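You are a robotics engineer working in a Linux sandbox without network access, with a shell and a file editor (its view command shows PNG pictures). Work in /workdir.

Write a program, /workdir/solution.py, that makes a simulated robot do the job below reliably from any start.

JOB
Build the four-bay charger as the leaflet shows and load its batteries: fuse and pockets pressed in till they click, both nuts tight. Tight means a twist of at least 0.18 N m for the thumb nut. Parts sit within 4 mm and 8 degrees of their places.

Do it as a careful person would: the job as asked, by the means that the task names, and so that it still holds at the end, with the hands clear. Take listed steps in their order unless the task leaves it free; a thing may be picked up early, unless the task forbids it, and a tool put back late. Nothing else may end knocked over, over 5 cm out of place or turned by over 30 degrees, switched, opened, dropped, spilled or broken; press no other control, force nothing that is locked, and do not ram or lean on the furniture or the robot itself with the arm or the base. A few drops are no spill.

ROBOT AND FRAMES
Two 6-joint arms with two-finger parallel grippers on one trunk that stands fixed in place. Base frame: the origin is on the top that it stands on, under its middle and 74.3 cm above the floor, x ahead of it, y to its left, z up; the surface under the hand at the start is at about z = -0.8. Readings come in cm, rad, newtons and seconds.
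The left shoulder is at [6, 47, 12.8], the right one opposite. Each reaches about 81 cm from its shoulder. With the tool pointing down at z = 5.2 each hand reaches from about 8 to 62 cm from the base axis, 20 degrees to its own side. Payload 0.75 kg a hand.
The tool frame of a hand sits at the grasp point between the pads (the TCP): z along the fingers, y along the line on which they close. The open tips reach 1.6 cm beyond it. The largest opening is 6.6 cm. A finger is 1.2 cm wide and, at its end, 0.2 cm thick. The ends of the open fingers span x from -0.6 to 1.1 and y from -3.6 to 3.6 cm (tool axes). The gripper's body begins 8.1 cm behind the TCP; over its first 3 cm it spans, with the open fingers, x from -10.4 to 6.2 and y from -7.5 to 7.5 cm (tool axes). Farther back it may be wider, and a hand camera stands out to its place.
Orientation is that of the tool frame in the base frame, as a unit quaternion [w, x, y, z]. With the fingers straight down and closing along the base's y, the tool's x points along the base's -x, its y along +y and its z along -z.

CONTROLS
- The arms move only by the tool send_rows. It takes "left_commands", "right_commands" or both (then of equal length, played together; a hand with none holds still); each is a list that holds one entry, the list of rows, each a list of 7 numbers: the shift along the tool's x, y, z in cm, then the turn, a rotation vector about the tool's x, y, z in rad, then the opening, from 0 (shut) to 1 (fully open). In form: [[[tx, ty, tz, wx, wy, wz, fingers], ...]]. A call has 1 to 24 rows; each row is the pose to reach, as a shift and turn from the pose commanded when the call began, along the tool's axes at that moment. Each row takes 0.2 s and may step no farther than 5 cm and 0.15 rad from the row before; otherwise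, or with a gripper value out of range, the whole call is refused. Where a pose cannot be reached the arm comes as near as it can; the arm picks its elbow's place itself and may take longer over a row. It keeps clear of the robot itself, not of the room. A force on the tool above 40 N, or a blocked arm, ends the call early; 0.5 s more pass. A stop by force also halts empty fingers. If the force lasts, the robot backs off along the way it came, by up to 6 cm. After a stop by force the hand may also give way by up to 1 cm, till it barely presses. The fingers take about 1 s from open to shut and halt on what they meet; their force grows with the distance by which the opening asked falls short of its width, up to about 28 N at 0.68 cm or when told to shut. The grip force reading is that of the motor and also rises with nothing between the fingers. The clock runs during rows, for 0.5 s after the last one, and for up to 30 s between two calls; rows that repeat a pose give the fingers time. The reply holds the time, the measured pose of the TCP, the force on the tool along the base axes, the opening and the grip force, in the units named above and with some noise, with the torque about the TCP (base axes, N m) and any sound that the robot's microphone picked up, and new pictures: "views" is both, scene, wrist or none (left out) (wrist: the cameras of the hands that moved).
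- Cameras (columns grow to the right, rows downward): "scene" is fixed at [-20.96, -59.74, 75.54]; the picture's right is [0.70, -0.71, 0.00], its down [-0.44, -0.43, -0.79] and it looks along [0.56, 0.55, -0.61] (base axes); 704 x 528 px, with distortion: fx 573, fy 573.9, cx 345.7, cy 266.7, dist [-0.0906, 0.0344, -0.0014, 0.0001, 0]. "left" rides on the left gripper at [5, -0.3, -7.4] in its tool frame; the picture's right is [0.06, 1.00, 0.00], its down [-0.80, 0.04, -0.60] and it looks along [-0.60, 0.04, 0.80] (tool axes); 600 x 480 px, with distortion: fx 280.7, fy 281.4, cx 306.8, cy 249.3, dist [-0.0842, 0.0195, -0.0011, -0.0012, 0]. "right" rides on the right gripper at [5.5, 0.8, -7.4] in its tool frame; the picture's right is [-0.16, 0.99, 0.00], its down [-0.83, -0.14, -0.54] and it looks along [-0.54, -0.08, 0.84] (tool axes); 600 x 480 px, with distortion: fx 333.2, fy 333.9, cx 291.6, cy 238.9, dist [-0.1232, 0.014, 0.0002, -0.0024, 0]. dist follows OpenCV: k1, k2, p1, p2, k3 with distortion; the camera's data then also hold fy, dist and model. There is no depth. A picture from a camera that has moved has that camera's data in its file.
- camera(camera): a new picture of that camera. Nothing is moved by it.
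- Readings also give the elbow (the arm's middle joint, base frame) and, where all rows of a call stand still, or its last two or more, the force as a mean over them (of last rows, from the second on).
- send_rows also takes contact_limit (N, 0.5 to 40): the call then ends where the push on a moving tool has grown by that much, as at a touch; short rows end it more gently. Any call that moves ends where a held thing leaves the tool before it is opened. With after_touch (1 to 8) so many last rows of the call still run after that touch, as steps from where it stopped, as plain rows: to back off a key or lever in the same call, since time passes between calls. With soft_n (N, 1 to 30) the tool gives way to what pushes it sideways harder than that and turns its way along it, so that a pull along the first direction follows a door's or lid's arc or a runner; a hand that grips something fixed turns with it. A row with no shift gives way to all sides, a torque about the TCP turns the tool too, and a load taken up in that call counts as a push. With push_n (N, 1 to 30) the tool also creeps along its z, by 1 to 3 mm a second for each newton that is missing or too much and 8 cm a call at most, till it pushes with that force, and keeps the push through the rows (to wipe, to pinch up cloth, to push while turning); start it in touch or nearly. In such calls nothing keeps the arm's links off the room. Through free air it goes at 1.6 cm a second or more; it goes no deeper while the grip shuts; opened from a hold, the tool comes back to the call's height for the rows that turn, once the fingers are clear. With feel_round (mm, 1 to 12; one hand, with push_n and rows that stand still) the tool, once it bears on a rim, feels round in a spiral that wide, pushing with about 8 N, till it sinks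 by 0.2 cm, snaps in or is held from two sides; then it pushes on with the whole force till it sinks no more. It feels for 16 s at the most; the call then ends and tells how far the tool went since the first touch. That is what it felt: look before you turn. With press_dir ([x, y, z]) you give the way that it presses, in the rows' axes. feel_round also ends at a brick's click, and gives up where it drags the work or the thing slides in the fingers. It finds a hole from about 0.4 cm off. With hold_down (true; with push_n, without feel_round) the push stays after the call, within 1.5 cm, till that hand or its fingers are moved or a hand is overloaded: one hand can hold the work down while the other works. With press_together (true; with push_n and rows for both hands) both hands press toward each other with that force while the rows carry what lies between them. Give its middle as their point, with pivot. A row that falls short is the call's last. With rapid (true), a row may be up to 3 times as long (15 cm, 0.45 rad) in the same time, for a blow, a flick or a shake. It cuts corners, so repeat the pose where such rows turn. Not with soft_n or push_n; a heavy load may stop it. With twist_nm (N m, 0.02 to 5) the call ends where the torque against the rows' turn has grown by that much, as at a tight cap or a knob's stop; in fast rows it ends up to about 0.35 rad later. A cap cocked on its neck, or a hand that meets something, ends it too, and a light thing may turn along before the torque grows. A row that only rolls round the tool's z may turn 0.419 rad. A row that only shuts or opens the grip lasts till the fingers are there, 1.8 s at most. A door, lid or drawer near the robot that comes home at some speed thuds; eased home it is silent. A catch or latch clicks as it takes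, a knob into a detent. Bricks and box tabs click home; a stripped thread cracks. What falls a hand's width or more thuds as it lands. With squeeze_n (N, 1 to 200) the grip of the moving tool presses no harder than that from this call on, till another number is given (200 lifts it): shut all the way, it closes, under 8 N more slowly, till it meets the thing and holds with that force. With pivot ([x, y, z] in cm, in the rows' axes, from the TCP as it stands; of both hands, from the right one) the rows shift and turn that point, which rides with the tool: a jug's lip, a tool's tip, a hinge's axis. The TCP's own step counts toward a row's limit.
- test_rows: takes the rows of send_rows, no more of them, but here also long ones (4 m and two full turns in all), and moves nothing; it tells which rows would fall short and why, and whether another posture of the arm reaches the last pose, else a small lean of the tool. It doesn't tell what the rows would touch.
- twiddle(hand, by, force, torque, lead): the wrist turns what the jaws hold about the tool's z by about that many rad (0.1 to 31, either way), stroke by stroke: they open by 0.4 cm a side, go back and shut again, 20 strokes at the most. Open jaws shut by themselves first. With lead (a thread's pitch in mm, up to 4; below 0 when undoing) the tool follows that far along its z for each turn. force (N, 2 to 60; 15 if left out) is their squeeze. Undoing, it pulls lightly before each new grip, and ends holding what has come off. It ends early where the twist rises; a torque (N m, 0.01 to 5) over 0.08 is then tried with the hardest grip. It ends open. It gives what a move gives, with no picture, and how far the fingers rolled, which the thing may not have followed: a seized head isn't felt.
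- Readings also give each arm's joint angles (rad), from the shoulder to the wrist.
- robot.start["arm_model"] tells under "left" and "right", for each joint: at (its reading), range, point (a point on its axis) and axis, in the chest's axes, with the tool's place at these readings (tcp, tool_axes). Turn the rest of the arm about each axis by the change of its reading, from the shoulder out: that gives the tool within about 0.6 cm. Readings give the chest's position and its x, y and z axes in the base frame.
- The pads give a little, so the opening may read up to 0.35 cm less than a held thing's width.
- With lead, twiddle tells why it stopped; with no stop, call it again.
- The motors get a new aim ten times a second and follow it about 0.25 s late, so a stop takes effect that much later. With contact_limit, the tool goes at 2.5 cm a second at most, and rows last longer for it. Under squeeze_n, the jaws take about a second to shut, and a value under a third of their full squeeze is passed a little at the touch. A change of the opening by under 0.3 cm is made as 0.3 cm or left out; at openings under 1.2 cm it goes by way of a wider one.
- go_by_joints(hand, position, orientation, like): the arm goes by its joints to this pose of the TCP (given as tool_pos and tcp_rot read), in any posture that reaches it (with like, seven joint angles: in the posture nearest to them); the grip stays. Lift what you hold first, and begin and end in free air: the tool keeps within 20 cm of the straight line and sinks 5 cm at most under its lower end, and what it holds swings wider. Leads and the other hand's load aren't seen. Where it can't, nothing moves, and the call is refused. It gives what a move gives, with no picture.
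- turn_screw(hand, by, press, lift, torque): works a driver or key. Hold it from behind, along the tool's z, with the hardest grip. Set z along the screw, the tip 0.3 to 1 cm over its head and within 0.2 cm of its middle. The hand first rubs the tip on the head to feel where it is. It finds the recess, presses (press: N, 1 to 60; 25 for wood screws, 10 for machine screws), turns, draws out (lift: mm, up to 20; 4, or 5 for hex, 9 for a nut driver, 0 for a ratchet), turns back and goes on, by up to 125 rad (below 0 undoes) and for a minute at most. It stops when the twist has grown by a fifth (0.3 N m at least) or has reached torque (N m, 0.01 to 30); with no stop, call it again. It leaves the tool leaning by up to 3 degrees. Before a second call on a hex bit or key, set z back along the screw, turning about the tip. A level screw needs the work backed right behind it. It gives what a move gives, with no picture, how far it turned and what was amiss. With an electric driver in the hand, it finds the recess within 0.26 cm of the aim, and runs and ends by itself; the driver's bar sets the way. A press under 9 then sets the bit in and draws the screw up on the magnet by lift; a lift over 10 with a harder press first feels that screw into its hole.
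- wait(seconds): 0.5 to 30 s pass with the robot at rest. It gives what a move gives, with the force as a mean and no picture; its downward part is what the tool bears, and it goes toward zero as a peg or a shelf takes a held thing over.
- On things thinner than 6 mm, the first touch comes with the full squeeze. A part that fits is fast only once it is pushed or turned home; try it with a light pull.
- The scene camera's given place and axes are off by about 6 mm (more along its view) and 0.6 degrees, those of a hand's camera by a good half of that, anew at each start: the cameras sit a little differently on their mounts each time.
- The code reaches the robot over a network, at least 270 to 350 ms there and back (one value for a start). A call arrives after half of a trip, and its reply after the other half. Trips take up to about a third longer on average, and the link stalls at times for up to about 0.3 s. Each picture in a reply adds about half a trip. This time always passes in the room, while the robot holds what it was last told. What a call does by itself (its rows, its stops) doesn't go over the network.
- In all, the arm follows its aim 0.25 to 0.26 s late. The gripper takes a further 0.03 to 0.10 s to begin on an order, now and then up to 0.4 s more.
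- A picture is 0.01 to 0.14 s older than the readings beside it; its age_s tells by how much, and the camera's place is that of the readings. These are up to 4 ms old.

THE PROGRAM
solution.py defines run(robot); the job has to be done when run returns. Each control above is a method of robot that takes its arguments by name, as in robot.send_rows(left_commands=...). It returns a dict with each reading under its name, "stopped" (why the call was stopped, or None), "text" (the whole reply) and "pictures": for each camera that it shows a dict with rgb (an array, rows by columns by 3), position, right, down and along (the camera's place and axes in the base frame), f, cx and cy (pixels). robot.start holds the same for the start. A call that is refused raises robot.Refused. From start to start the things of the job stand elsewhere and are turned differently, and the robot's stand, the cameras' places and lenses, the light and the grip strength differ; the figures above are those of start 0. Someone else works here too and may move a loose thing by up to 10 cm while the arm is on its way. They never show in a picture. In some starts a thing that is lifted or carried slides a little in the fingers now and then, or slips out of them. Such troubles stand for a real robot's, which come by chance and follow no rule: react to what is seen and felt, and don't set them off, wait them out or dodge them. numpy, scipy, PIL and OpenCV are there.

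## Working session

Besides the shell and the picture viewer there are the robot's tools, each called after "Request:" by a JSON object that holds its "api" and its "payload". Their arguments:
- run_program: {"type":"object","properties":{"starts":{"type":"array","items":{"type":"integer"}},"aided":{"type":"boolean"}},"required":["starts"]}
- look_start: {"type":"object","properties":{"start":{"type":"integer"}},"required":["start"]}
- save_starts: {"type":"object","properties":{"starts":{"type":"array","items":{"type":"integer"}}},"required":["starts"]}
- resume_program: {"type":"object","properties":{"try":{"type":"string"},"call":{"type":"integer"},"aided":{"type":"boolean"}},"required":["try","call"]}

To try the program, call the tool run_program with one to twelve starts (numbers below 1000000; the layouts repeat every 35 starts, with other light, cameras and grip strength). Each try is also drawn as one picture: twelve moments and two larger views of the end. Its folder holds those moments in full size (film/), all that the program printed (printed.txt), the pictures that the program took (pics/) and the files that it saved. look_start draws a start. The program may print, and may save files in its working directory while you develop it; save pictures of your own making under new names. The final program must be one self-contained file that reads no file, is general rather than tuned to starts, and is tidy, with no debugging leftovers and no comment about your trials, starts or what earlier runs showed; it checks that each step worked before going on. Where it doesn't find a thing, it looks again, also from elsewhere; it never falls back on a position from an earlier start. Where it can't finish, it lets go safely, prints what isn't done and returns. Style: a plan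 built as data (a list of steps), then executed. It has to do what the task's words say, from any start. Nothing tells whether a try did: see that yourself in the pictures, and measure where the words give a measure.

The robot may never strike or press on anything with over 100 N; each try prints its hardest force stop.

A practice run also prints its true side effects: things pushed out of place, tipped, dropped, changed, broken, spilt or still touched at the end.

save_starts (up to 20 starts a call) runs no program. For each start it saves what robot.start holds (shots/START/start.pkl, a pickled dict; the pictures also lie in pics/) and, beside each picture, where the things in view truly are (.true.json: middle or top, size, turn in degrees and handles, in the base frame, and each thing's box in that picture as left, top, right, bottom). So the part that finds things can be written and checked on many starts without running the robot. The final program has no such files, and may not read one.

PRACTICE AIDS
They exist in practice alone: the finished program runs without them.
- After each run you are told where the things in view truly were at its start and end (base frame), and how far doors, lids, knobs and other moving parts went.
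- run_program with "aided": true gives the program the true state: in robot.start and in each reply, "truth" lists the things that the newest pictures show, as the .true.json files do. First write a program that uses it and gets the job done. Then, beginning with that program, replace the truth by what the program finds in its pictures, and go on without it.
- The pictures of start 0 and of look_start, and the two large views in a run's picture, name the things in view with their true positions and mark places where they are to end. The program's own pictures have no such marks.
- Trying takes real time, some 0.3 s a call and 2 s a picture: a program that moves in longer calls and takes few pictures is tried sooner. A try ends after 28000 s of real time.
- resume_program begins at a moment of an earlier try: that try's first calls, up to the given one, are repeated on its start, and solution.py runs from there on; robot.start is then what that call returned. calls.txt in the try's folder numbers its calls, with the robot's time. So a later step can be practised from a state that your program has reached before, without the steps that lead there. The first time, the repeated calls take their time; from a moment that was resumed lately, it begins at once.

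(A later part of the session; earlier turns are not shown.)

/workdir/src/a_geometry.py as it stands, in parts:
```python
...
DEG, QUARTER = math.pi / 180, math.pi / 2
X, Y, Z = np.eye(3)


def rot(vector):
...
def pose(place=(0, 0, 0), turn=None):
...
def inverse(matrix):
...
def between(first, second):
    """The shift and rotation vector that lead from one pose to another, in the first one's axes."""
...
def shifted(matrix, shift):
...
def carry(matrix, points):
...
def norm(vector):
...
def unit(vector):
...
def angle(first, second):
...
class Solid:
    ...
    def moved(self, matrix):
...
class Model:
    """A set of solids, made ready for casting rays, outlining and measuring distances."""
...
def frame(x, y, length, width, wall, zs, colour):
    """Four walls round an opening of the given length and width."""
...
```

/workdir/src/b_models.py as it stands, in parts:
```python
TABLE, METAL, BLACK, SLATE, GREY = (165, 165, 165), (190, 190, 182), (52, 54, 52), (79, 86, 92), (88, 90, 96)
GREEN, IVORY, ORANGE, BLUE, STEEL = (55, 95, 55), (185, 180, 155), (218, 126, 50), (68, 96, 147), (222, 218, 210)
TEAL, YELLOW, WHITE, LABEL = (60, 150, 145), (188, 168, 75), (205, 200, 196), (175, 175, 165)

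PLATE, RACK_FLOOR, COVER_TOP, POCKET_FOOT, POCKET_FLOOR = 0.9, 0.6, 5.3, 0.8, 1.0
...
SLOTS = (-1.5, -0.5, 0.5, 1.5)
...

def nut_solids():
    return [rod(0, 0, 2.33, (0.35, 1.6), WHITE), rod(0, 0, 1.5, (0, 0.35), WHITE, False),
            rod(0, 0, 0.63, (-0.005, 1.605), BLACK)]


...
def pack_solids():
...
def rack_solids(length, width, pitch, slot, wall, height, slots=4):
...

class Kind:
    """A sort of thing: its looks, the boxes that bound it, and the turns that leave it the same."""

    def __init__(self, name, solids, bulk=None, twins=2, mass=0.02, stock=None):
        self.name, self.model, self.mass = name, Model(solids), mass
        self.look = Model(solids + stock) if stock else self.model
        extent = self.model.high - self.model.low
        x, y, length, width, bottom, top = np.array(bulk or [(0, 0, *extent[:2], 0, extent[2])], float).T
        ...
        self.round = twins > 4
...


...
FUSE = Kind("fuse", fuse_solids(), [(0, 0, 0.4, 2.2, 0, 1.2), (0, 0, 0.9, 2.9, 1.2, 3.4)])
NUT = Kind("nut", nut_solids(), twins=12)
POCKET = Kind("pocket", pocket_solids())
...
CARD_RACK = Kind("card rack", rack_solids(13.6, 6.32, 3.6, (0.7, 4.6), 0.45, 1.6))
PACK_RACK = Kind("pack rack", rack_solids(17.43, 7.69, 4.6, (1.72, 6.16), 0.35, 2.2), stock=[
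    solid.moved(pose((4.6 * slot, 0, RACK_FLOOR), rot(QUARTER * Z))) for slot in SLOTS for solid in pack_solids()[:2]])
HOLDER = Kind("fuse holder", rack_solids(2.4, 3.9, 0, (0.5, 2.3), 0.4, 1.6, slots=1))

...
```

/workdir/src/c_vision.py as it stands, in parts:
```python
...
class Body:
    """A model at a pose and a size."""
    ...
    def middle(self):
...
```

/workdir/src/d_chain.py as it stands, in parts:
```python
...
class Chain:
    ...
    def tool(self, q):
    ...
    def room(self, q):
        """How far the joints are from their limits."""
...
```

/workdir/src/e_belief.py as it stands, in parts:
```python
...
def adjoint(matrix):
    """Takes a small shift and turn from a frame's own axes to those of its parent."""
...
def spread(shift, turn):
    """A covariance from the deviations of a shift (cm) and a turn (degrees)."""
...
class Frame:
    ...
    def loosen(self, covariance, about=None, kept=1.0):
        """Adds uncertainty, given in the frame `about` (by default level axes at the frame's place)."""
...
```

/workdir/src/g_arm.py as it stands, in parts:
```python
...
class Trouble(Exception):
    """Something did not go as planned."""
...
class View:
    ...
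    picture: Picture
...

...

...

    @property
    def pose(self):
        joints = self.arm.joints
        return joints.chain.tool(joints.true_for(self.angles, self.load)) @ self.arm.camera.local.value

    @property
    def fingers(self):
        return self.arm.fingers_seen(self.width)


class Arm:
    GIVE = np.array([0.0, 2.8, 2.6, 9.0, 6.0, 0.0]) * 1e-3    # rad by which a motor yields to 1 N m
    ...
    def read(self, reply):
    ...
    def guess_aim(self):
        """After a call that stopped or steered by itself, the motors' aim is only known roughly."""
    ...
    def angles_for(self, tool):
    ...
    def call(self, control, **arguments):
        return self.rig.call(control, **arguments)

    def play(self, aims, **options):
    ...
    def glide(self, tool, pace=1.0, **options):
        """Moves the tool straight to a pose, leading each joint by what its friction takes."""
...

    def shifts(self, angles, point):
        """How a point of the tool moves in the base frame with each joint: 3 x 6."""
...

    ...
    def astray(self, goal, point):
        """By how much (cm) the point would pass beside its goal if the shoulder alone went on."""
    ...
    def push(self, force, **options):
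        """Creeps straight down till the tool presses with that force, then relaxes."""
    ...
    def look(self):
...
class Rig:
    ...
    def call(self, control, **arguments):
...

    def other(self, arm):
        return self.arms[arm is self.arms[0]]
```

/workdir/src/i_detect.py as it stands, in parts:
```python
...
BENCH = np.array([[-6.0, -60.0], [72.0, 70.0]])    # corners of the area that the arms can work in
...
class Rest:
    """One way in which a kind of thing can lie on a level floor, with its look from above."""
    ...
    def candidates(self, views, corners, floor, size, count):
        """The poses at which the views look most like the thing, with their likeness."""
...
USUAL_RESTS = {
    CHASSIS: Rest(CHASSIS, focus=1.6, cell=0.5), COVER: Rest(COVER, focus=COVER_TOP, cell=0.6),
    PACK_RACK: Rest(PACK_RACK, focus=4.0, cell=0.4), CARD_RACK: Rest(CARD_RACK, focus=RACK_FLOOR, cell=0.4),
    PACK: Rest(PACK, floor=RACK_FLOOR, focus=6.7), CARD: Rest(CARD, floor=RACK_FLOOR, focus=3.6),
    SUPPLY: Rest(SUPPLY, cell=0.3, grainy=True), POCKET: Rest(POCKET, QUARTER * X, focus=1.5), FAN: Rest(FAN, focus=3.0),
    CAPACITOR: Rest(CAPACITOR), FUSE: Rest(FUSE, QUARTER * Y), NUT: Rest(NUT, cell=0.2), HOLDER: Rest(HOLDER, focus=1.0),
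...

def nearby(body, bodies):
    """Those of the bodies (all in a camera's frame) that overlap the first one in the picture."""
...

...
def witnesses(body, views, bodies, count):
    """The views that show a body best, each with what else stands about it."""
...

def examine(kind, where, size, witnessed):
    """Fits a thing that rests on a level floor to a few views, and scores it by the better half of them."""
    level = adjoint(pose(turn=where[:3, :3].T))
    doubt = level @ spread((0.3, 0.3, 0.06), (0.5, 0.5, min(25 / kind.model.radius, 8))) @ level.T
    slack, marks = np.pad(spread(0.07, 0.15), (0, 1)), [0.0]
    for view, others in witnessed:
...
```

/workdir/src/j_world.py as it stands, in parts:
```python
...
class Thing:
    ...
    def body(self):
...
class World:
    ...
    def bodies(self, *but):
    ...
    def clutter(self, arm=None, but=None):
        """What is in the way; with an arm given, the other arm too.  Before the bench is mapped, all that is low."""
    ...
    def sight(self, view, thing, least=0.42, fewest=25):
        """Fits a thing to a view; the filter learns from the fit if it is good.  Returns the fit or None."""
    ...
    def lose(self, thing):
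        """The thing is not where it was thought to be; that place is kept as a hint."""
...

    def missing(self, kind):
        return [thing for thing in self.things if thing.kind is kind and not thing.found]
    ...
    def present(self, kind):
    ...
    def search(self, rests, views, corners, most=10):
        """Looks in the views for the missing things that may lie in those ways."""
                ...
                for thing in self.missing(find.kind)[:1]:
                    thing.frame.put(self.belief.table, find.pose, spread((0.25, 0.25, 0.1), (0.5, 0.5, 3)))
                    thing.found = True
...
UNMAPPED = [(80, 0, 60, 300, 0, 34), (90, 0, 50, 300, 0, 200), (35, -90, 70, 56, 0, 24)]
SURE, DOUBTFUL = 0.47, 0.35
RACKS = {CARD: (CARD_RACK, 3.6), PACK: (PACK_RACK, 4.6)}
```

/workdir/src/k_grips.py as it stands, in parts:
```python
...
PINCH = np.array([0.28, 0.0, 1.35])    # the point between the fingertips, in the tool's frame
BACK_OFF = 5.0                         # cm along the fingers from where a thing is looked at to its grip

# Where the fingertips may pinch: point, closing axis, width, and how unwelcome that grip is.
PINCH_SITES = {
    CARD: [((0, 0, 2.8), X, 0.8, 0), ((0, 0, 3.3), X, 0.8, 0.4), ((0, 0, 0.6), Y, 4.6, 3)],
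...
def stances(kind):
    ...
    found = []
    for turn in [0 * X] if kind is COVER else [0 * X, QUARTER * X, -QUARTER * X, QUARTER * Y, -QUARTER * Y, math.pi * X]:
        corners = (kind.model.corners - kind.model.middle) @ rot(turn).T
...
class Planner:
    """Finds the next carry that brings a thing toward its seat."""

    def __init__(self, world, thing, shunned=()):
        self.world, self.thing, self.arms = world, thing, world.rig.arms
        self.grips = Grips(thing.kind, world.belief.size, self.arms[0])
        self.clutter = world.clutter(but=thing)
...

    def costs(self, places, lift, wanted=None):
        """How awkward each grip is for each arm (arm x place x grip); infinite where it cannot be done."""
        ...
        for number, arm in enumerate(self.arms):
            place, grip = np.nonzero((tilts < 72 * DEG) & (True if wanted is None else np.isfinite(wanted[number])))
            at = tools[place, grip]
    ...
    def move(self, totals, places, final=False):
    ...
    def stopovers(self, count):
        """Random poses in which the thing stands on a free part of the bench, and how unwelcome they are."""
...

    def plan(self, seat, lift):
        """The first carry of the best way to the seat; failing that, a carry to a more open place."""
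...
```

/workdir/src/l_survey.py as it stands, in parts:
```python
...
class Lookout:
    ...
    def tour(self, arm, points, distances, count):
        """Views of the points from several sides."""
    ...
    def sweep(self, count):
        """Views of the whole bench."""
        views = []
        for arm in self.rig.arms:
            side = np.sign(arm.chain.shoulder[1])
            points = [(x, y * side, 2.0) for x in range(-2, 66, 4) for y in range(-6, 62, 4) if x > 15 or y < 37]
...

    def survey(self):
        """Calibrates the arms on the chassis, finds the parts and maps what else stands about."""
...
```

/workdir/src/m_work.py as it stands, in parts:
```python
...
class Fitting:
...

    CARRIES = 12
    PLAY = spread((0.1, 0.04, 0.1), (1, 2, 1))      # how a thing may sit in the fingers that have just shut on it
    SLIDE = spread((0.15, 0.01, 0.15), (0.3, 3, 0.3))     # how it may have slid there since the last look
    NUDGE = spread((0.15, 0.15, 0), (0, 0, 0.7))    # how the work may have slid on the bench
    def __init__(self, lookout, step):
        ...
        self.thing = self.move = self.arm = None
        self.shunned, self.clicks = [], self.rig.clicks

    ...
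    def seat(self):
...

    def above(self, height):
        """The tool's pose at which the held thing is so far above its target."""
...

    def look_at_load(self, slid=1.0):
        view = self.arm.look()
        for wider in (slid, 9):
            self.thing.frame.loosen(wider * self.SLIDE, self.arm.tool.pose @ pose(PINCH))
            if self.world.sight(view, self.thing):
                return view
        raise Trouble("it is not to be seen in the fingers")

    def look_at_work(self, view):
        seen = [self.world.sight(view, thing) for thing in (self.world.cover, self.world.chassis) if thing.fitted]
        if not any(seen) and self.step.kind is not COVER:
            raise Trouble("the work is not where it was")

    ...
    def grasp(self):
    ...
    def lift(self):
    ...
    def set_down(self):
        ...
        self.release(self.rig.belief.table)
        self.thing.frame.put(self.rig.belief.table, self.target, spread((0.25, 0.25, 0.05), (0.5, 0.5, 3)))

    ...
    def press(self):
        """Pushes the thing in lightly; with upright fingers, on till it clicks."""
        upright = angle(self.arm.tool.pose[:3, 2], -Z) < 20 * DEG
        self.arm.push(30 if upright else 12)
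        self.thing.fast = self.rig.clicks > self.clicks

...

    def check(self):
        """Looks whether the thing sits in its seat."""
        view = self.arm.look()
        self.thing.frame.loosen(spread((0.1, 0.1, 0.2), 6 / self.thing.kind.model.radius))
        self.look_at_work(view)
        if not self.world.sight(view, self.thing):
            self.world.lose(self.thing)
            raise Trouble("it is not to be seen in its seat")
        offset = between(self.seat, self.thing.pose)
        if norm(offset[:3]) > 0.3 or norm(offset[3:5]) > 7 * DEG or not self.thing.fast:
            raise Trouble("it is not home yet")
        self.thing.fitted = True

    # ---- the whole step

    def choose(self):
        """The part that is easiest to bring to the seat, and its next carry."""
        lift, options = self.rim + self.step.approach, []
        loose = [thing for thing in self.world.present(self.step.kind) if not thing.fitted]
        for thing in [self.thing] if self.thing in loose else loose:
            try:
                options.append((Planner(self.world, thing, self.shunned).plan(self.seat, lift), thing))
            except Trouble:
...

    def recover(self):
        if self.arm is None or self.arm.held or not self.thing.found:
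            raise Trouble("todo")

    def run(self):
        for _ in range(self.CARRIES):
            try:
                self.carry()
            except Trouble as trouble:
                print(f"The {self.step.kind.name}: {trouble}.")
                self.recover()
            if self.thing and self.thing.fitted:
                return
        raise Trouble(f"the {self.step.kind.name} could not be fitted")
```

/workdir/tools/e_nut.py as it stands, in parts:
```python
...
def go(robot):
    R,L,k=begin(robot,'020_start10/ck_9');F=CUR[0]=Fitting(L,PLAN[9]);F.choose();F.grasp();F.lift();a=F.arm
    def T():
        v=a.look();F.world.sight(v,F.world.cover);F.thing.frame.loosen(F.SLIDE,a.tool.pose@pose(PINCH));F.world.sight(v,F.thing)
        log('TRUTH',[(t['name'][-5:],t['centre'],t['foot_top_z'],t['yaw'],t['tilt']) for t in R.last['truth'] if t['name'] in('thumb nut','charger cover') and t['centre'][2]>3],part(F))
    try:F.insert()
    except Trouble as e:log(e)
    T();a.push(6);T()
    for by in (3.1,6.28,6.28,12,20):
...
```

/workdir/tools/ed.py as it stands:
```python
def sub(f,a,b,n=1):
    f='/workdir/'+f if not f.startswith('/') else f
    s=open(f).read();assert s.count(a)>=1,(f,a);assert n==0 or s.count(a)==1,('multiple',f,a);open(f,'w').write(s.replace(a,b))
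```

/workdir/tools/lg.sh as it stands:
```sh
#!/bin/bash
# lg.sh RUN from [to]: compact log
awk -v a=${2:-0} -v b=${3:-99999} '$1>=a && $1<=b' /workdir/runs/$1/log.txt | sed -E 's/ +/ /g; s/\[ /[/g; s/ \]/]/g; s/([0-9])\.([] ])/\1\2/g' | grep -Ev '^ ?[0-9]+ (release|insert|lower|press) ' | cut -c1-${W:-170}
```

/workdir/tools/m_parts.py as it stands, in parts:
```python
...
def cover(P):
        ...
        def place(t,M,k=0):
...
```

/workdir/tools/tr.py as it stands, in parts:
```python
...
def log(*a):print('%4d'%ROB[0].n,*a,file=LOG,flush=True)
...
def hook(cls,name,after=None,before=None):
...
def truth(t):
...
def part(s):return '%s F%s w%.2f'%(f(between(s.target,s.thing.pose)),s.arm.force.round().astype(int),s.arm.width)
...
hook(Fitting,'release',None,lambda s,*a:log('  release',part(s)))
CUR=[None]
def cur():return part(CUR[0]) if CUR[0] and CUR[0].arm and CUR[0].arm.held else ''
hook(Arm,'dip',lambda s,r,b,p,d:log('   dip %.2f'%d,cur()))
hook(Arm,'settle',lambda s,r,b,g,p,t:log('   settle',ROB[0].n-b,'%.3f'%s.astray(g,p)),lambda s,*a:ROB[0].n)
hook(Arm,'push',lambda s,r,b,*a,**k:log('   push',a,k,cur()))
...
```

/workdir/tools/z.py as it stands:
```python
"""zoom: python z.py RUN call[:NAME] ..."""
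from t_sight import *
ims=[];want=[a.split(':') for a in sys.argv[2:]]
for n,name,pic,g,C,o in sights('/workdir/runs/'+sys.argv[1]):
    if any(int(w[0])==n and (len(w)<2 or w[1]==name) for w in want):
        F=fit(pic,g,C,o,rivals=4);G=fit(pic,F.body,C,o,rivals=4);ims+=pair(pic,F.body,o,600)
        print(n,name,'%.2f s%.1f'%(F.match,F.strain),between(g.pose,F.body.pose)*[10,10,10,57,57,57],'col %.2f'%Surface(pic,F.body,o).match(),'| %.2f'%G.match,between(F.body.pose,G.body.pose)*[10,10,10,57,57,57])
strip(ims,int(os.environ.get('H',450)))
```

View /workdir/tmp/a.png

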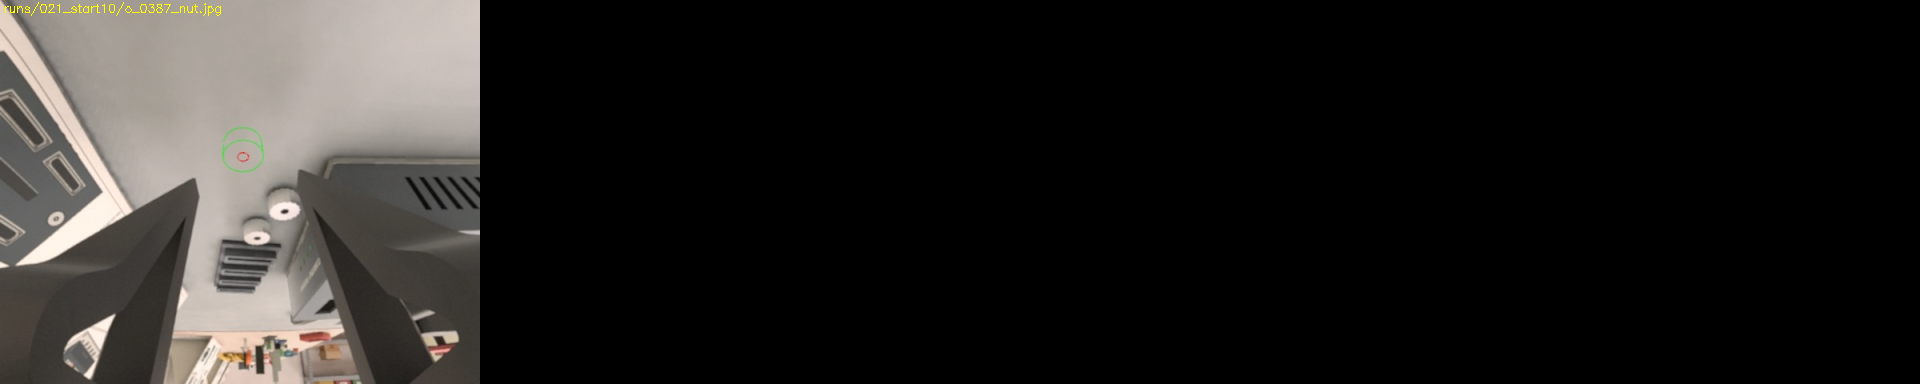

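```bash
cd /workdir/tools && python - <<'E'
from ed import sub
sub('src/i_detect.py','''def nearby(body, bodies):''','''@functools.lru_cache(maxsize=None)
def other_rests(kind):
    """The ways in which a thing may lie after a fall."""
    rests = [USUAL_RESTS[kind]]
    for turn in FACES_DOWN if kind not in (CHASSIS, COVER) else ():
        if all((rest.pose @ twin)[2, :3] @ rot(turn)[2] < 0.9 for rest in rests for twin in kind.twins):
            rests.append(Rest(kind, turn))
    return rests[1:]


def nearby(body, bodies):''')
sub('src/i_detect.py','''def examine(kind, where, size, witnessed):
    """Fits a thing that rests on a level floor to a few views, and scores it by the better half of them."""
    level = adjoint(pose(turn=where[:3, :3].T))
    doubt = level @ spread((0.3, 0.3, 0.06), (0.5, 0.5, min(25 / kind.model.radius, 8))) @ level.T
''','''def examine(kind, where, size, witnessed, level=True):
    """Fits a thing, which may be known to rest on a level floor, to a few views; scores it by the better half."""
    upright, turn = adjoint(pose(kind.model.middle * size, where[:3, :3].T)), min(25 / kind.model.radius, 8)
    doubt = upright @ (spread((0.3, 0.3, 0.06), (0.5, 0.5, turn)) if level else spread(0.3, turn)) @ upright.T
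''')
sub('src/a_geometry.py','''X, Y, Z = np.eye(3)
''','''X, Y, Z = np.eye(3)
FACES_DOWN = [0 * X, QUARTER * X, -QUARTER * X, QUARTER * Y, -QUARTER * Y, math.pi * X]    # a turn for each side of a box
''')
sub('src/k_grips.py','''[0 * X] if kind is COVER else [0 * X, QUARTER * X, -QUARTER * X, QUARTER * Y, -QUARTER * Y, math.pi * X]''','''FACES_DOWN[:1] if kind is COVER else FACES_DOWN''')
sub('src/k_grips.py','''    def costs(self, places, lift, wanted=None):''','''    def costs(self, places, lift, wanted=None, steepest=STEEPEST):''')
sub('src/k_grips.py','(tilts < 72 * DEG)','(tilts < steepest)')
sub('src/k_grips.py','''to its grip

''','''to its grip
STEEPEST = 72 * DEG                    # how far the fingers may lean from the vertical

''')
s=open('../src/k_grips.py').read();i=s.index('    def plan(self')
open('../src/k_grips.py','w').write(s[:i]+'''    def detour(self, onward):
        """The best carry to a stopover; one from which no grip leads on is worth more the nearer it is to the middle."""
        places, wobbles = self.stopovers(900)
        setting = self.taking[:, None] + self.costs(places, 3.0, self.taking) + wobbles[:, None]
        remaining = self.HOPELESS + norm(places[:, :2, 3] - (25, 0)) / 5
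        useful = np.isfinite(setting).any((0, 2))
        leading_on = (onward[:, None] + self.costs(places[useful], 3.0, onward)).min((0, 2))
        remaining[useful] = np.minimum(remaining[useful], leading_on)
        return self.move(setting + remaining[:, None], places)

    def plan(self, seat, lift, steepest):
        """The first carry of the best way to the seat; failing that, a carry to a more open place."""
        seats = seat @ np.array(self.thing.kind.twins)
        seating = 1.5 * self.costs(seats, lift, steepest=steepest)
        best = self.move(self.taking[:, None] + seating, seats, final=True)
        for enough in (9, 14, 16, self.HOPELESS, self.HOPELESS):
            if best.cost > enough and np.isfinite(seating).any() and np.isfinite(self.taking).any():
                best = min(best, self.detour(seating.min(1) + self.grips.costs), key=lambda move: move.cost)
        if not np.isfinite(best.cost):
            raise Trouble(f"no grip brings the {self.thing.kind.name} to its seat")
        return best


''')
sub('src/k_grips.py','''toward its seat."""

''','''toward its seat."""

    HOPELESS = 20

''')
sub('src/j_world.py','''    def missing(self, kind):''','''    def study(self, thing, views, guesses):
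        """Finds out how a thing sits, which may be raised or tilted."""
        witnessed = witnesses(thing.body, views, self.bodies(thing), 5)
        best = max((examine(thing.kind, where, self.belief.size, witnessed[::order], level)
                    for where in guesses for order, level in ((1, True), (1, False), (-1, False))),
                   key=lambda find: find.score)
        thing.frame.put(thing.frame.parent, best.pose, spread(0.1, 1.5))
        if best.score < DOUBTFUL:
            self.lose(thing)

    def follow_work(self, views, corners):
        """Finds the chassis, or the cover on it, after it has been moved; what is fitted goes along."""
        top, size = self.cover if self.cover.fitted else self.chassis, self.belief.size
        loose = [thing.body for thing in self.things if thing.found and not thing.fitted]
        for _, where in USUAL_RESTS[top.kind].candidates(views, corners, top.pose[2, 3], size, 3):
            find = examine(top.kind, where, size, witnesses(Body(top.kind.model, where, size), views, loose, 5))
            if find.score > DOUBTFUL:
                where = min(find.pose @ top.kind.twins, key=lambda twin: norm(between(top.pose, twin)[3:]))
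                self.chassis.frame.put(self.belief.table, where @ inverse(top.pose) @ self.chassis.pose, RESTING)
                return

    def missing(self, kind):''')
sub('src/j_world.py','find.pose, spread((0.25, 0.25, 0.1), (0.5, 0.5, 3)))','find.pose, RESTING)')
sub('src/j_world.py','''SURE, DOUBTFUL''','''RESTING = spread((0.25, 0.25, 0.1), (0.5, 0.5, 3))    # how well a thing that has just been found is known
SURE, DOUBTFUL''')
sub('src/l_survey.py','''        views = []
        for arm in self.rig.arms:
''','''        views = []
        for arm in self.rig.free_arms:
''')
sub('src/l_survey.py','''    def survey(self):''','''    def nearest_arm(self, spot):
        return min(self.rig.free_arms, key=lambda arm: norm(arm.chain.shoulder - spot) + 0.3 * norm(arm.tool.pose[:3, 3] - spot))

    def look_about(self, spot):
        """Views of the bench round a spot, and the corners of that area."""
        corners = np.clip(spot[:2] + [[-16], [16]], *BENCH)
        points = [(x, y, 2.0) for x, y in itertools.product(*np.linspace(corners[0] + 4, corners[1] - 4, 7).T)]
        return self.tour(self.nearest_arm(spot), np.array(points), (22, 32), 7), corners

    def study(self, thing, guesses):
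        points = thing.body.points(thing.kind.shell)
        distances = np.array([13, 20]) + thing.body.radius
        self.world.study(thing, self.tour(self.nearest_arm(thing.body.middle), points, distances, 4), guesses)

    def find_work(self):
        self.world.follow_work(*self.look_about(self.world.chassis.body.middle))

    def find(self, kind, hint=None):
        """Looks for a missing thing: about the hint, if there is one, then all over the bench."""
        missing = self.world.missing(kind)
        for spot in [None] if hint is None else [hint, None]:
            views, corners = (self.sweep(12), BENCH) if spot is None else self.look_about(spot)
            self.world.search([USUAL_RESTS[kind], *other_rests(kind)], views, corners)
            if any(thing.found for thing in missing):
                return

    def survey(self):''')
sub('src/g_arm.py','''    def other(self, arm):''','''    @property
    def free_arms(self):
        return [arm for arm in self.arms if not arm.held]

    def other(self, arm):''')
sub('src/g_arm.py','''        return self.rig.call(control, **arguments)
''','''        before, reply = self.width, self.rig.call(control, **arguments)
        if self.held and self.width < before - 0.3:
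            self.guess_aim()
            raise Trouble("it slipped in the fingers")
        return reply
''')
sub('src/m_work.py','''plan(self.seat, lift), thing))''','''plan(self.seat, lift, self.steepest), thing))''')
sub('src/m_work.py','''    def above(self, height):''','''    @property
    def steepest(self):
        """How far the fingers may lean at the seat: a nut is turned, and a started part pressed home, from above."""
        if self.step.fastening == "screw":
            return 4 * DEG
        return self.UPRIGHT if self.step.fastening == "press" and self.thing and self.entered else STEEPEST

    def above(self, height):''')
sub('src/m_work.py','''    CARRIES = 12
''','''    CARRIES = 12
    UPRIGHT = 18 * DEG
''')
sub('src/m_work.py','''        upright = angle(self.arm.tool.pose[:3, 2], -Z) < 20 * DEG
        self.arm.push(30 if upright else 12)
''','''        self.arm.push(30 if angle(self.move.grip[:3, 2], -Z) < self.UPRIGHT else 12)
''')
sub('src/m_work.py','''        if not any(seen) and self.step.kind is not COVER:
''','''        self.work_lost = not any(seen) and self.step.kind is not COVER
        if self.work_lost:
''')
sub('src/m_work.py','''self.shunned, self.clicks = [], self.rig.clicks''','''self.shunned, self.clicks, self.work_lost = [], self.rig.clicks, False''')
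sub('src/m_work.py','''self.thing.frame.put(self.rig.belief.table, self.target, spread((0.25, 0.25, 0.05), (0.5, 0.5, 3)))''',
'''aside = (self.thing.pose - self.target)[:3, 3] * (1, 1, 0)
        self.thing.frame.put(self.rig.belief.table, shifted(self.target, aside), RESTING)''')
s=open('../src/m_work.py').read();i=s.index('    def check(self');j=s.index('    # ---- the whole step')
s=s[:i]+'''    def check(self):
        """Looks whether the thing sits in its seat; in doubt, from several sides."""
        thing, view = self.thing, self.arm.look()
        thing.frame.loosen(spread(0.07, 4 / thing.kind.model.radius))
        self.look_at_work(view)
        if not (self.seated and self.world.sight(view, thing) and self.seated):
            if thing.fast or not self.world.sight(view, thing):
                self.lookout.study(thing, [self.seat, thing.pose])
        thing.fitted = thing.found and thing.fast and self.seated

'''+s[j:]
i=s.index('    def recover(self');j=s.index('    def run(self')
s=s[:i]+'''    def recover(self):
        """Gets the hand clear, and finds again whatever has gone astray."""
        arm, thing = self.arm, self.thing
        if arm:
            self.shunned.append(self.move)
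            if arm.held and arm.width < self.move.width - 0.45 and not self.sees_load(arm.look()):
                self.world.lose(thing)
                arm.held = None
            arm.rise(self.world.clutter(arm, thing))
        if self.work_lost:
            self.lookout.find_work()
        if thing and not thing.found:
            self.lookout.find(thing.kind, thing.body.middle)
        elif not self.loose:
            self.lookout.find(self.step.kind)

'''+s[j:]
open('../src/m_work.py','w').write(s)
sub('src/m_work.py','''    def look_at_load(self, slid=1.0):
        view = self.arm.look()
        for wider in (slid, 9):
            self.thing.frame.loosen(wider * self.SLIDE, self.arm.tool.pose @ pose(PINCH))
            if self.world.sight(view, self.thing):
                return view
        raise Trouble("it is not to be seen in the fingers")
''','''    def sees_load(self, view, slid=1.0):
        for wider in (slid, 9):
            self.thing.frame.loosen(wider * self.SLIDE, self.arm.tool.pose @ pose(PINCH))
            if self.world.sight(view, self.thing):
                return True
        return False

    def look_at_load(self, slid=1.0):
        view = self.arm.look()
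        if not self.sees_load(view, slid):
            raise Trouble("it is not to be seen in the fingers")
        return view
''')
sub('src/m_work.py','''    @property
    def steepest''','''    @property
    def seated(self):
        offset = between(self.seat, self.thing.pose)
        return norm(offset[:3]) < 0.3 and angle(self.thing.pose[:3, 2], Z) < 6 * DEG

    @property
    def loose(self):
        return [thing for thing in self.world.present(self.step.kind) if not thing.fitted]

    @property
    def steepest''')
sub('src/m_work.py','''        lift, options = self.rim + self.step.approach, []
        loose = [thing for thing in self.world.present(self.step.kind) if not thing.fitted]
''','''        lift, loose, options = self.rim + self.step.approach, self.loose, []
''')
sub('src/m_work.py','''        for _ in range(self.CARRIES):
            try:
                self.carry()
            except Trouble as trouble:
                print(f"The {self.step.kind.name}: {trouble}.")
                self.recover()
''','''        action = self.carry
        for _ in range(self.TRIES):
            try:
                action()
                action = self.carry
            except Trouble as trouble:
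                print(f"The {self.step.kind.name}: {trouble}.")
                action = self.recover
''')
sub('src/m_work.py','CARRIES = 12','TRIES = 24')
sub('src/g_arm.py','''    def shifts(self''','''    def rise(self, clutter):
        """Goes up, or back along the fingers, as far as that is clear and within reach."""
        here = self.tool.pose
        ways = [unit(Z - lean * here[:3, 2]) * far for far in (6, 3) for lean in ((0, 1) if self.held else (9, 1, 0))]
        for way in ways if here[2, 3] < 20 else ():
            course = self.angles_for(np.array([shifted(here, way * share) for share in np.linspace(0, 1, 7)]))
            gaps = self.gaps(course, clutter, loaded=False)
            if self.chain.room(course).min() > 0 and gaps.min() > min(gaps[0] - 0.1, 0.5):
                self.glide(shifted(here, way), 0.7)
                return

    def shifts(self''')
sub('tools/e_nut.py','F.choose();F.grasp();F.lift();a=F.arm','''F.choose()
    while 1:
        try:F.grasp();F.lift()
        except Trouble as e:log(e);F.recover();F.choose();continue
        if F.move.final:break
        F.set_down();F.choose()
    a=F.arm''')
sub('tools/tr.py','''CUR=[None]
''','''CUR=[None]
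hook(World,'search',lambda s,r,b,*a:s.terrain and log('  search',[(x.kind.name,round(x.score,2),x.pose[:3,3].round(),x.pose[2,:3].round()) for x in sorted(r,key=lambda x:-x.score)[:3]]))
hook(World,'study',lambda s,r,b,t,*a:log('  study',t.found,part(CUR[0]),truth(t)))
''')
E
```

```text
(no output)
```

Request:
{"api": "resume_program", "payload": {"try": "020_start10", "call": 384, "aided": true}}

```text
start 10: the program crashed; ended at 892 s after 30 calls; force stops 0; side effects: gang nut1 is still touched; picture: runs/022_start10/film.png
truly, at the start (base frame, cm): charger chassis middle [27.4, 0.4, 3.9], turned -94.0 degrees; power supply middle [42.2, -29.2, 1.8], turned 76.0 degrees; circuit card middle [43.6, 11.5, 2.7], turned 78.0 degrees; circuit card middle [42.6, 9.2, 2.7], turned 77.0 degrees; circuit card middle [41.8, 5.5, 2.7], turned 77.0 degrees; circuit card middle [40.9, 1.8, 2.7], turned 77.0 degrees; cooling fan middle [33.8, 18.5, 2.1], turned 91.0 degrees; capacitor middle [14.9, -2.4, 1.8], turned -179.0 degrees; charger cover middle [43.7, 32.6, 4.0], turned -84.0 degrees; training pack middle [11.7, -30.8, 4.5], turned 103.0 degrees; training pack middle [16.4, -29.7, 4.5], turned 103.0 degrees; training pack middle [21.1, -28.7, 4.5], turned 103.0 degrees; training pack middle [25.8, -27.6, 4.5], turned 103.0 degrees; fuse middle [28.9, -17.0, 0.5], turned 65.0 degrees; thumb nut middle [39.9, -2.9, 0.8], turned 79.0 degrees; thumb nut middle [40.3, -12.6, 0.8], turned -26.0 degrees
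truly, at the end (base frame, cm): charger chassis middle [27.4, 0.4, 3.9], turned -94.0 degrees; power supply middle [31.5, 3.2, 2.6], turned 86.0 degrees; circuit card middle [24.0, 3.6, 2.9], turned 87.0 degrees; circuit card middle [23.7, 0.2, 2.9], turned 87.0 degrees; circuit card middle [23.5, -3.1, 2.9], turned 86.0 degrees; cooling fan middle [31.1, -4.1, 2.9], turned -94.0 degrees; capacitor middle [31.1, -7.1, 2.7], turned 32.0 degrees; charger cover middle [27.4, 0.4, 4.9], turned -94.0 degrees; training pack middle [11.7, -30.8, 4.5], turned 103.0 degrees; training pack middle [16.4, -29.7, 4.5], turned 103.0 degrees; training pack middle [25.8, -27.6, 4.5], turned 103.0 degrees; fuse middle [23.3, -6.4, 2.6], turned -94.0 degrees; thumb nut middle [39.9, -2.9, 0.8], turned 79.0 degrees; thumb nut middle [11.3, -2.7, 4.0], turned -83.0 degrees; battery pocket middle [12.7, 6.5, 1.2], turned 110.0 degrees; battery pocket middle [11.8, 29.7, 1.2], turned -77.0 degrees
Traceback (most recent call last):
  File "solution.py", line 4, in run
    def run(robot):e_nut.go(robot)
                   ~~~~~~~~^^^^^^^
  File "/workdir/tools/e_nut.py", line 8, in go
    F.set_down();F.choose()
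    ~~~~~~~~~~^^
  File "/workdir/src/m_work.py", line 154, in set_down
    self.look_at_load()
    ~~~~~~~~~~~~~~~~~^^
  File "/workdir/src/m_work.py", line 109, in look_at_load
    raise Trouble("it is not to be seen in the fingers")
dev.Trouble: it is not to be seen in the fingers
```

```bash
cd /workdir && W=420 tools/lg.sh 022_start10; python tools/mont.py tmp/a.png 4 0.8 $(ls runs/022_start10/o_*nut* | tail -12)
```

```text
 384 CARRY nut right via [12 -3] from [41 -13] tilt 1 0 w2.45 cost 6.1
 387 sight nut FAIL 0.00 n182 s0.3 [0 0 0 0 0 0] T[28 -59 -3] t0
 387 it is not where it was
 402 search [('nut', 0.78, array([38., -7., -1]), array([-0., 0., 1])), ('nut', 0.56, array([38., -7., 1]), array([-0., -0., -1])), ('nut', 0.13, array([51., 2., 1]), array([0., 1., -0]))]
 402 CARRY nut right via [11 -3] from [38 -7] tilt 9 8 w2.45 cost 6.4
 405 sight nut ok 0.85 n165 s0.9 [-1 -1.2 0.1 -0 0.2 0.2] T[0 -2 -6] t0
 408 grasp [0.6 0 2.8 -0 0.4 0] w2.40
 410 sight nut ok 0.48 n254 s0.8 [-0.1 0.1 0.7 0.4 -0.9 0.4] T[1 -2 -5] t1
 414 sight nut FAIL 0.39 n251 s0.7 [0 0 0 0 0 0] T[0 -1 -3] t1
 414 sight nut FAIL 0.39 n247 s0.8 [0 0 0 0 0 0] T[0 -1 -3] t1
```

View /workdir/tmp/a.png

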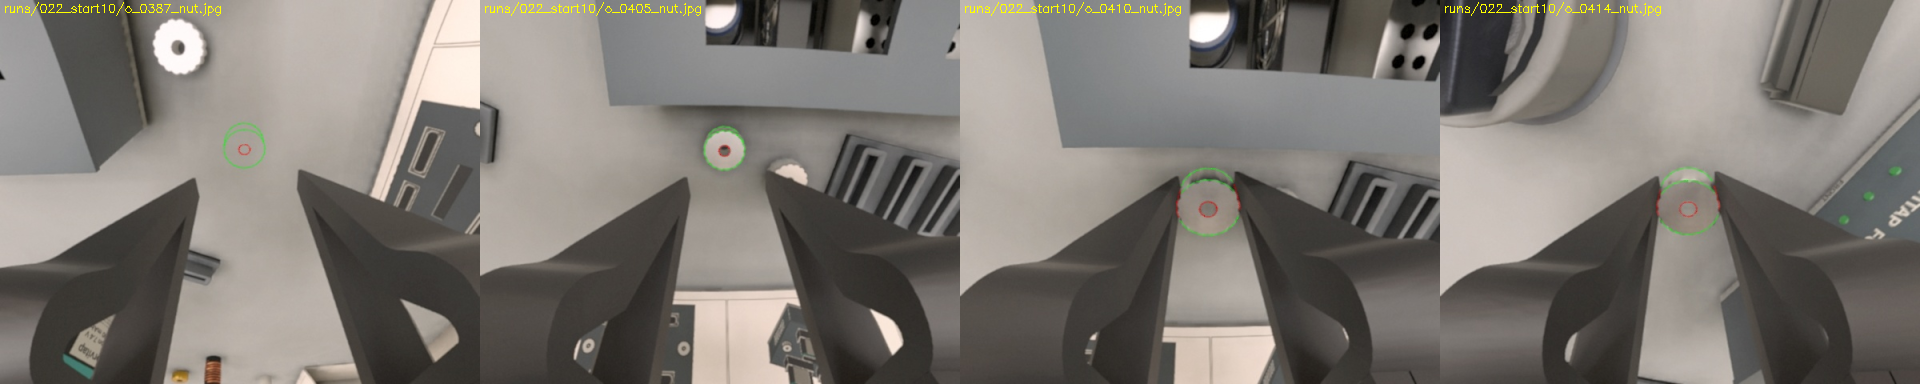

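```bash
cd /workdir/tools && H=300 OMP_NUM_THREADS=1 python z.py 022_start10 405 410 414
```

```text
405 NUT 0.85 s1.0 [-1.11 -1.18  0.35 -0.02  0.59 -0.77] col 0.51 | 0.85 [-0.1  -0.04  0.04 -0.09  0.35 -0.48]
410 NUT 0.48 s0.9 [ 1.04 -0.03  0.46  0.05 -4.01  0.58] col 0.28 | 0.48 [-1.07  0.2   0.39  0.66  2.69  0.94]
414 NUT 0.38 s0.7 [-0.4   0.01 -0.41  0.23  2.14  0.72] col 0.29 | 0.39 [ 0.03  0.02 -0.01 -0.01 -0.1   0.85]
414 NUT 0.38 s0.8 [-0.4  -0.02 -0.43  0.02  2.17  1.39] col 0.29 | 0.39 [-0.03  0.18  0.11  0.58 -0.04  1.35]
```

View /workdir/tmp/a.png

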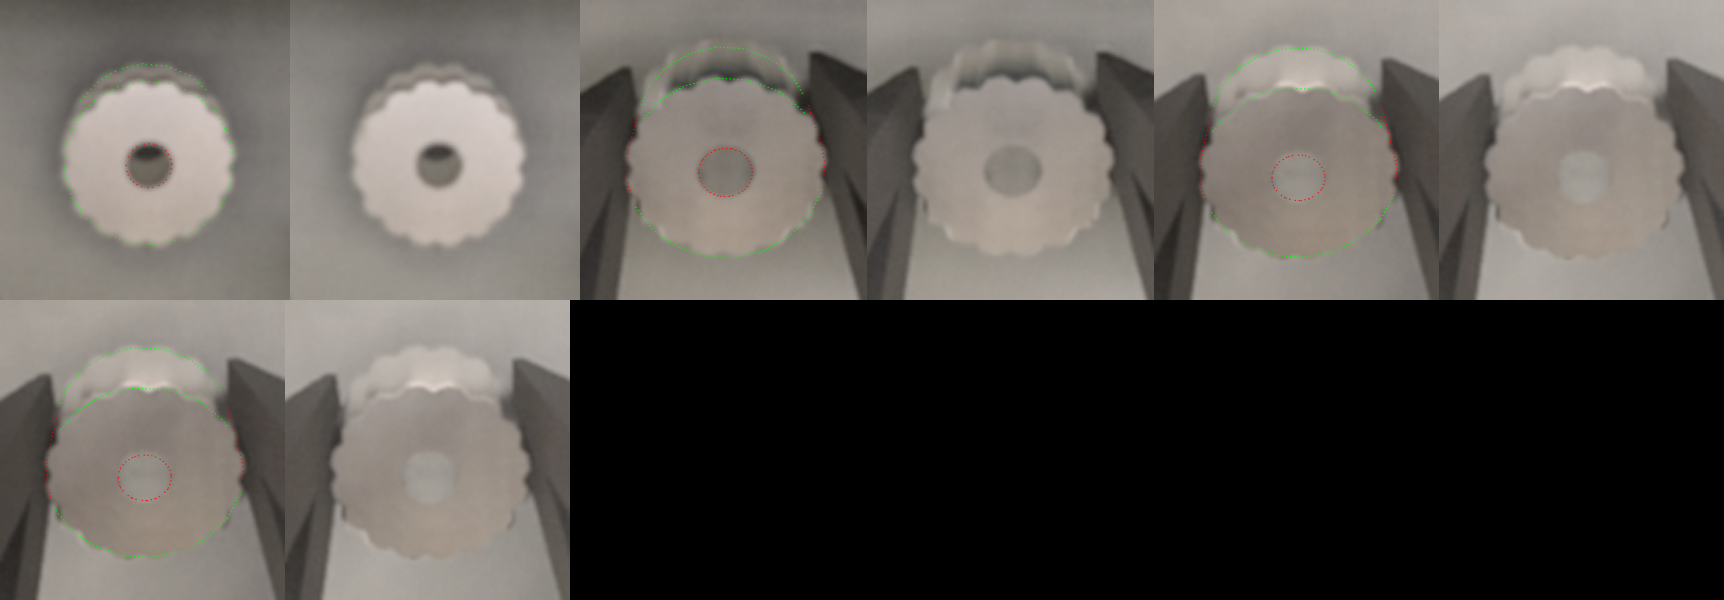

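```bash
cd /workdir/tools && python - <<'E'
from ed import sub
sub('src/b_models.py','rod(0, 0, 0.63, (-0.005, 1.605), BLACK)]','rod(0, 0, 0.63, (-0.005, 1.605), bore)]')
sub('src/b_models.py','def nut_solids():','def nut_solids(bore):')
sub('src/b_models.py','Kind("nut", nut_solids(), twins=12)','Kind("nut", nut_solids(DULL), twins=12, look=nut_solids(BLACK))')
sub('src/b_models.py','TEAL, YELLOW, WHITE, LABEL = (60, 150, 145), (188, 168, 75), (205, 200, 196), (175, 175, 165)','TEAL, YELLOW, WHITE, LABEL, DULL = (60, 150, 145), (188, 168, 75), (205, 200, 196), (175, 175, 165), (140, 138, 135)')
sub('src/b_models.py','mass=0.02, stock=None','mass=0.02, look=None')
sub('src/b_models.py','Model(solids + stock) if stock else self.model','Model(look) if look else self.model    # as it is to be expected from afar')
sub('src/b_models.py','''PACK_RACK = Kind("pack rack", rack_solids(17.43, 7.69, 4.6, (1.72, 6.16), 0.35, 2.2), stock=[
    solid.moved(pose((4.6 * slot, 0, RACK_FLOOR), rot(QUARTER * Z))) for slot in SLOTS for solid in pack_solids()[:2]])
''','''PACK_RACK = Kind("pack rack", pack_rack_solids(()), look=pack_rack_solids(SLOTS))
''')
sub('src/b_models.py','''class Kind:''','''def pack_rack_solids(filled):
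    return rack_solids(17.43, 7.69, 4.6, (1.72, 6.16), 0.35, 2.2) + [
        solid.moved(pose((4.6 * slot, 0, RACK_FLOOR), rot(QUARTER * Z))) for slot in filled for solid in pack_solids()[:2]]


class Kind:''')
E
H=300 OMP_NUM_THREADS=1 python z.py 022_start10 405 410 414
```

```text
405 NUT 0.86 s0.9 [-1.09 -1.19  0.31  0.05  0.56 -0.54] col 0.51 | 0.87 [-0.11 -0.01  0.03  0.01  0.41 -0.66]
410 NUT 0.56 s0.8 [-0.1   0.15  0.81  0.69 -1.31  0.89] col 0.29 | 0.57 [-0.09  0.08  0.04  0.24  0.25  0.91]
414 NUT 0.51 s0.8 [-0.22  0.02 -0.47  0.21  1.18  0.96] col 0.31 | 0.50 [ 0.01  0.04 -0.01  0.17 -0.07  0.86]
414 NUT 0.50 s0.8 [-0.19  0.08 -0.55  0.45  1.17  1.54] col 0.31 | 0.51 [-0.08  0.14  0.11  0.4   0.23  1.45]
```

Request:
{"api": "resume_program", "payload": {"try": "020_start10", "call": 384, "aided": true}}

```text
start 10: the program crashed; ended at 1095 s after 67 calls; force stops 0; side effects: the hand isn't clear of gang cover; picture: runs/023_start10/film.png
truly, at the start (base frame, cm): charger chassis middle [27.4, 0.4, 3.9], turned -94.0 degrees; power supply middle [42.2, -29.2, 1.8], turned 76.0 degrees; circuit card middle [43.6, 11.5, 2.7], turned 78.0 degrees; circuit card middle [42.6, 9.2, 2.7], turned 77.0 degrees; circuit card middle [41.8, 5.5, 2.7], turned 77.0 degrees; circuit card middle [40.9, 1.8, 2.7], turned 77.0 degrees; cooling fan middle [33.8, 18.5, 2.1], turned 91.0 degrees; capacitor middle [14.9, -2.4, 1.8], turned -179.0 degrees; charger cover middle [43.7, 32.6, 4.0], turned -84.0 degrees; training pack middle [11.7, -30.8, 4.5], turned 103.0 degrees; training pack middle [16.4, -29.7, 4.5], turned 103.0 degrees; training pack middle [21.1, -28.7, 4.5], turned 103.0 degrees; training pack middle [25.8, -27.6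, 4.5], turned 103.0 degrees; fuse middle [28.9, -17.0, 0.5], turned 65.0 degrees; thumb nut middle [39.9, -2.9, 0.8], turned 79.0 degrees; thumb nut middle [40.3, -12.6, 0.8], turned -26.0 degrees
truly, at the end (base frame, cm): charger chassis middle [27.4, 0.4, 3.9], turned -94.0 degrees; power supply middle [31.5, 3.2, 2.6], turned 86.0 degrees; circuit card middle [23.7, 0.2, 2.9], turned 87.0 degrees; circuit card middle [24.2, 7.0, 2.9], turned 87.0 degrees; circuit card middle [23.5, -3.1, 2.9], turned 86.0 degrees; charger cover middle [27.3, 0.4, 4.9], turned -94.0 degrees; training pack middle [11.7, -30.8, 4.5], turned 103.0 degrees; training pack middle [16.4, -29.7, 4.5], turned 103.0 degrees; training pack middle [21.1, -28.7, 4.5], turned 103.0 degrees; training pack middle [25.8, -27.6, 4.5], turned 103.0 degrees; fuse middle [23.3, -6.5, 2.6], turned -94.0 degrees; thumb nut middle [39.9, -2.9, 0.8], turned 79.0 degrees; thumb nut middle [28.0, 9.7, 7.4], turned -130.0 degrees; battery pocket middle [12.7, 6.5, 1.2], turned 110.0 degrees; battery pocket middle [11.8, 29.7, 1.2], turned -77.0 degrees; battery pocket middle [21.6, 29.7, 1.2], turned -160.0 degrees
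Traceback (most recent call last):
  File "solution.py", line 4, in run
    def run(robot):e_nut.go(robot)
                   ~~~~~~~~^^^^^^^
  File "/workdir/tools/e_nut.py", line 17, in go
    a.call('twiddle',hand=a.side,by=by,force=15,torque=.25,lead=1.5);T()
    ~~~~~~^^^^^^^^^^^^^^^^^^^^^^^^^^^^^^^^^^^^^^^^^^^^^^^^^^^^^^^^^^
  File "/workdir/src/g_arm.py", line 142, in call
    raise Trouble("it slipped in the fingers")
dev.Trouble: it slipped in the fingers
```

```bash
cd /workdir && W=420 tools/lg.sh 023_start10 410; python tools/mont.py tmp/a.png 4 0.8 $(ls runs/023_start10/o_*nut* | tail -9 | head -8)
```

```text
 410 sight nut ok 0.57 n246 s0.7 [0.8 -0 0.9 -0.3 -1.5 0.2] T[1 -2 -5] t0
 414 sight nut ok 0.52 n242 s0.5 [-0.3 -0 -0.4 -0.1 1.5 0.1] T[0 -1 -2] t0
 417 dip 0.23 [-0.4 -0.7 1.4 0.1 0.2 0.2] F[0 -2 7] w2.38
 420 CARRY nut left final from [11 -3] tilt 0 0 w2.45 cost 3.2
 423 sight nut ok 0.81 n193 s0.7 [0.3 1.7 0.2 0 0.1 0.4] T[0 -1 -4] t0
 426 grasp [-1.7 0 1.5 0 -0.2 -0] w2.38
 428 sight nut ok 0.56 n275 s0.4 [0 0.4 0.4 -1.2 0.1 -0.2] T[0 0 -4] t0
 432 sight nut ok 0.57 n291 s0.3 [-0 -0 0.2 0.3 0 -0.2] T[1 -2 -2] t1
 432 sight cover ok 0.64 n267 s3.1 [0.3 0 0.9 0.1 0.1 -0.1] T[0 -1 -3] t0
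 432 sight chassis ok 0.50 n30 s0.4 [-0 0 -0 -0 0 0] T[2 -1 -4] t0
 434 settle 1 0.057
 435 sight nut ok 0.63 n277 s0.5 [-0 -0.2 0 -0.5 0 0.2] T[1 -1 -2] t2
 435 sight cover ok 0.63 n243 s1.6 [-0 0 0.1 0 0 -0] T[0 -1 -3] t0
 435 sight chassis FAIL 0.27 n17 s0.2 [0 0 0 0 0 0] T[2 -1 -4] t0
 438 settle 3 0.016
 439 dip 1.38 [0.2 -0.1 11.6 -0.2 0.1 0.3] F[-3 4 7] w2.38
 440 dip 0.30 [0.4 -1 6.5 -0.5 0.6 0.1] F[0 1 3] w2.38
 441 sight cover ok 0.66 n266 s0.4 [-0 -0 0 0 0 -0] T[0 -2 -3] t0
 441 sight nut ok 0.63 n289 s0.4 [0 -0.1 -0 -1 -0.1 -0.1] T[1 -2 -2] t0
 441 TRUTH [('cover', [27.4, 0.4, 4.9], [0.8, 8.9], -94.0, 0), ('b nut', [28.0, 9.7, 7.8], [7.0, 8.7], -117.0, 0)] [-0.2 -1.1 6.4 -1.5 0.5 0.1] F[0 1 3] w2.38
 443 push (6,) {} [-0.3 -0.7 6.5 -1.4 0.6 -0.1] F[2 -3 3] w2.38
 444 sight cover ok 0.66 n267 s1.0 [-0 0 0 0 0 -0] T[0 -2 -3] t0
 444 sight nut ok 0.66 n273 s0.2 [-0 -0.1 0 -0.5 -0 0] T[1 -2 -2] t0
 444 TRUTH [('cover', [27.4, 0.4, 4.9], [0.8, 8.9], -94.0, 0), ('b nut', [28.0, 9.7, 7.8], [7.0, 8.7], -116.0, 0)] [-0.2 -1 6.4 -1.9 0.5 -0] F[2 -3 3] w2.38
 445 >> twiddle fingers rolled: 3.107 / strokes: 2
 446 sight cover ok 0.63 n241 s1.3 [-0 0 0.1 0 -0 -0] T[1 -2 -3] t0
 446 sight nut ok 0.64 n302 s1.2 [0.1 1 0.3 3.3 0.2 -0.2] T[1 -2 -2] t0
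 446 TRUTH [('cover', [27.4, 0.4, 4.9], [0.8, 8.9], -94.0, 0), ('b nut', [28.0, 9.7, 7.8], [6.9, 8.6], 72.0, 0)] [-0.1 -0.3 6.2 -0.7 1.1 -177.8] F[3 -4 0] w3.78
 447 >> twiddle fingers rolled: 6.283 / strokes: 3
 448 sight cover ok 0.62 n227 s1.0 [-0 -0 0 -0 0 -0] T[1 -2 -2] t0
 448 sight nut ok 0.66 n313 s0.8 [-0 1.4 0.3 -0.1 -0.1 0] T[1 -2 -2] t0
 448 TRUTH [('cover', [27.4, 0.4, 4.9], [0.8, 8.9], -94.0, 0), ('b nut', [28.0, 9.7, 7.7], [6.8, 8.5], 75.0, 0)] [-0.2 -0.7 4.8 -0 1.5 -176.9] F[-3 4 -2] w5.78
 449 >> twiddle fingers rolled: 6.283 / strokes: 3
 450 sight cover ok 0.65 n223 s0.6 [-0 -0 -0 -0 0 0] T[1 -2 -2] t0
 450 sight nut ok 0.65 n302 s1.5 [0.1 -1.4 -1.4 0.6 0.2 -0.1] T[1 -2 -2] t0
 450 TRUTH [('cover', [27.4, 0.4, 4.9], [0.8, 8.9], -94.0, 0), ('b nut', [28.0, 9.7, 7.6], [6.7, 8.4], 76.0, 0)] [0.2 -0.4 4.4 0.4 0.7 -176.2] F[3 -3 1] w5.78
 451 >> twiddle fingers rolled: 9.948 / strokes: 7
```

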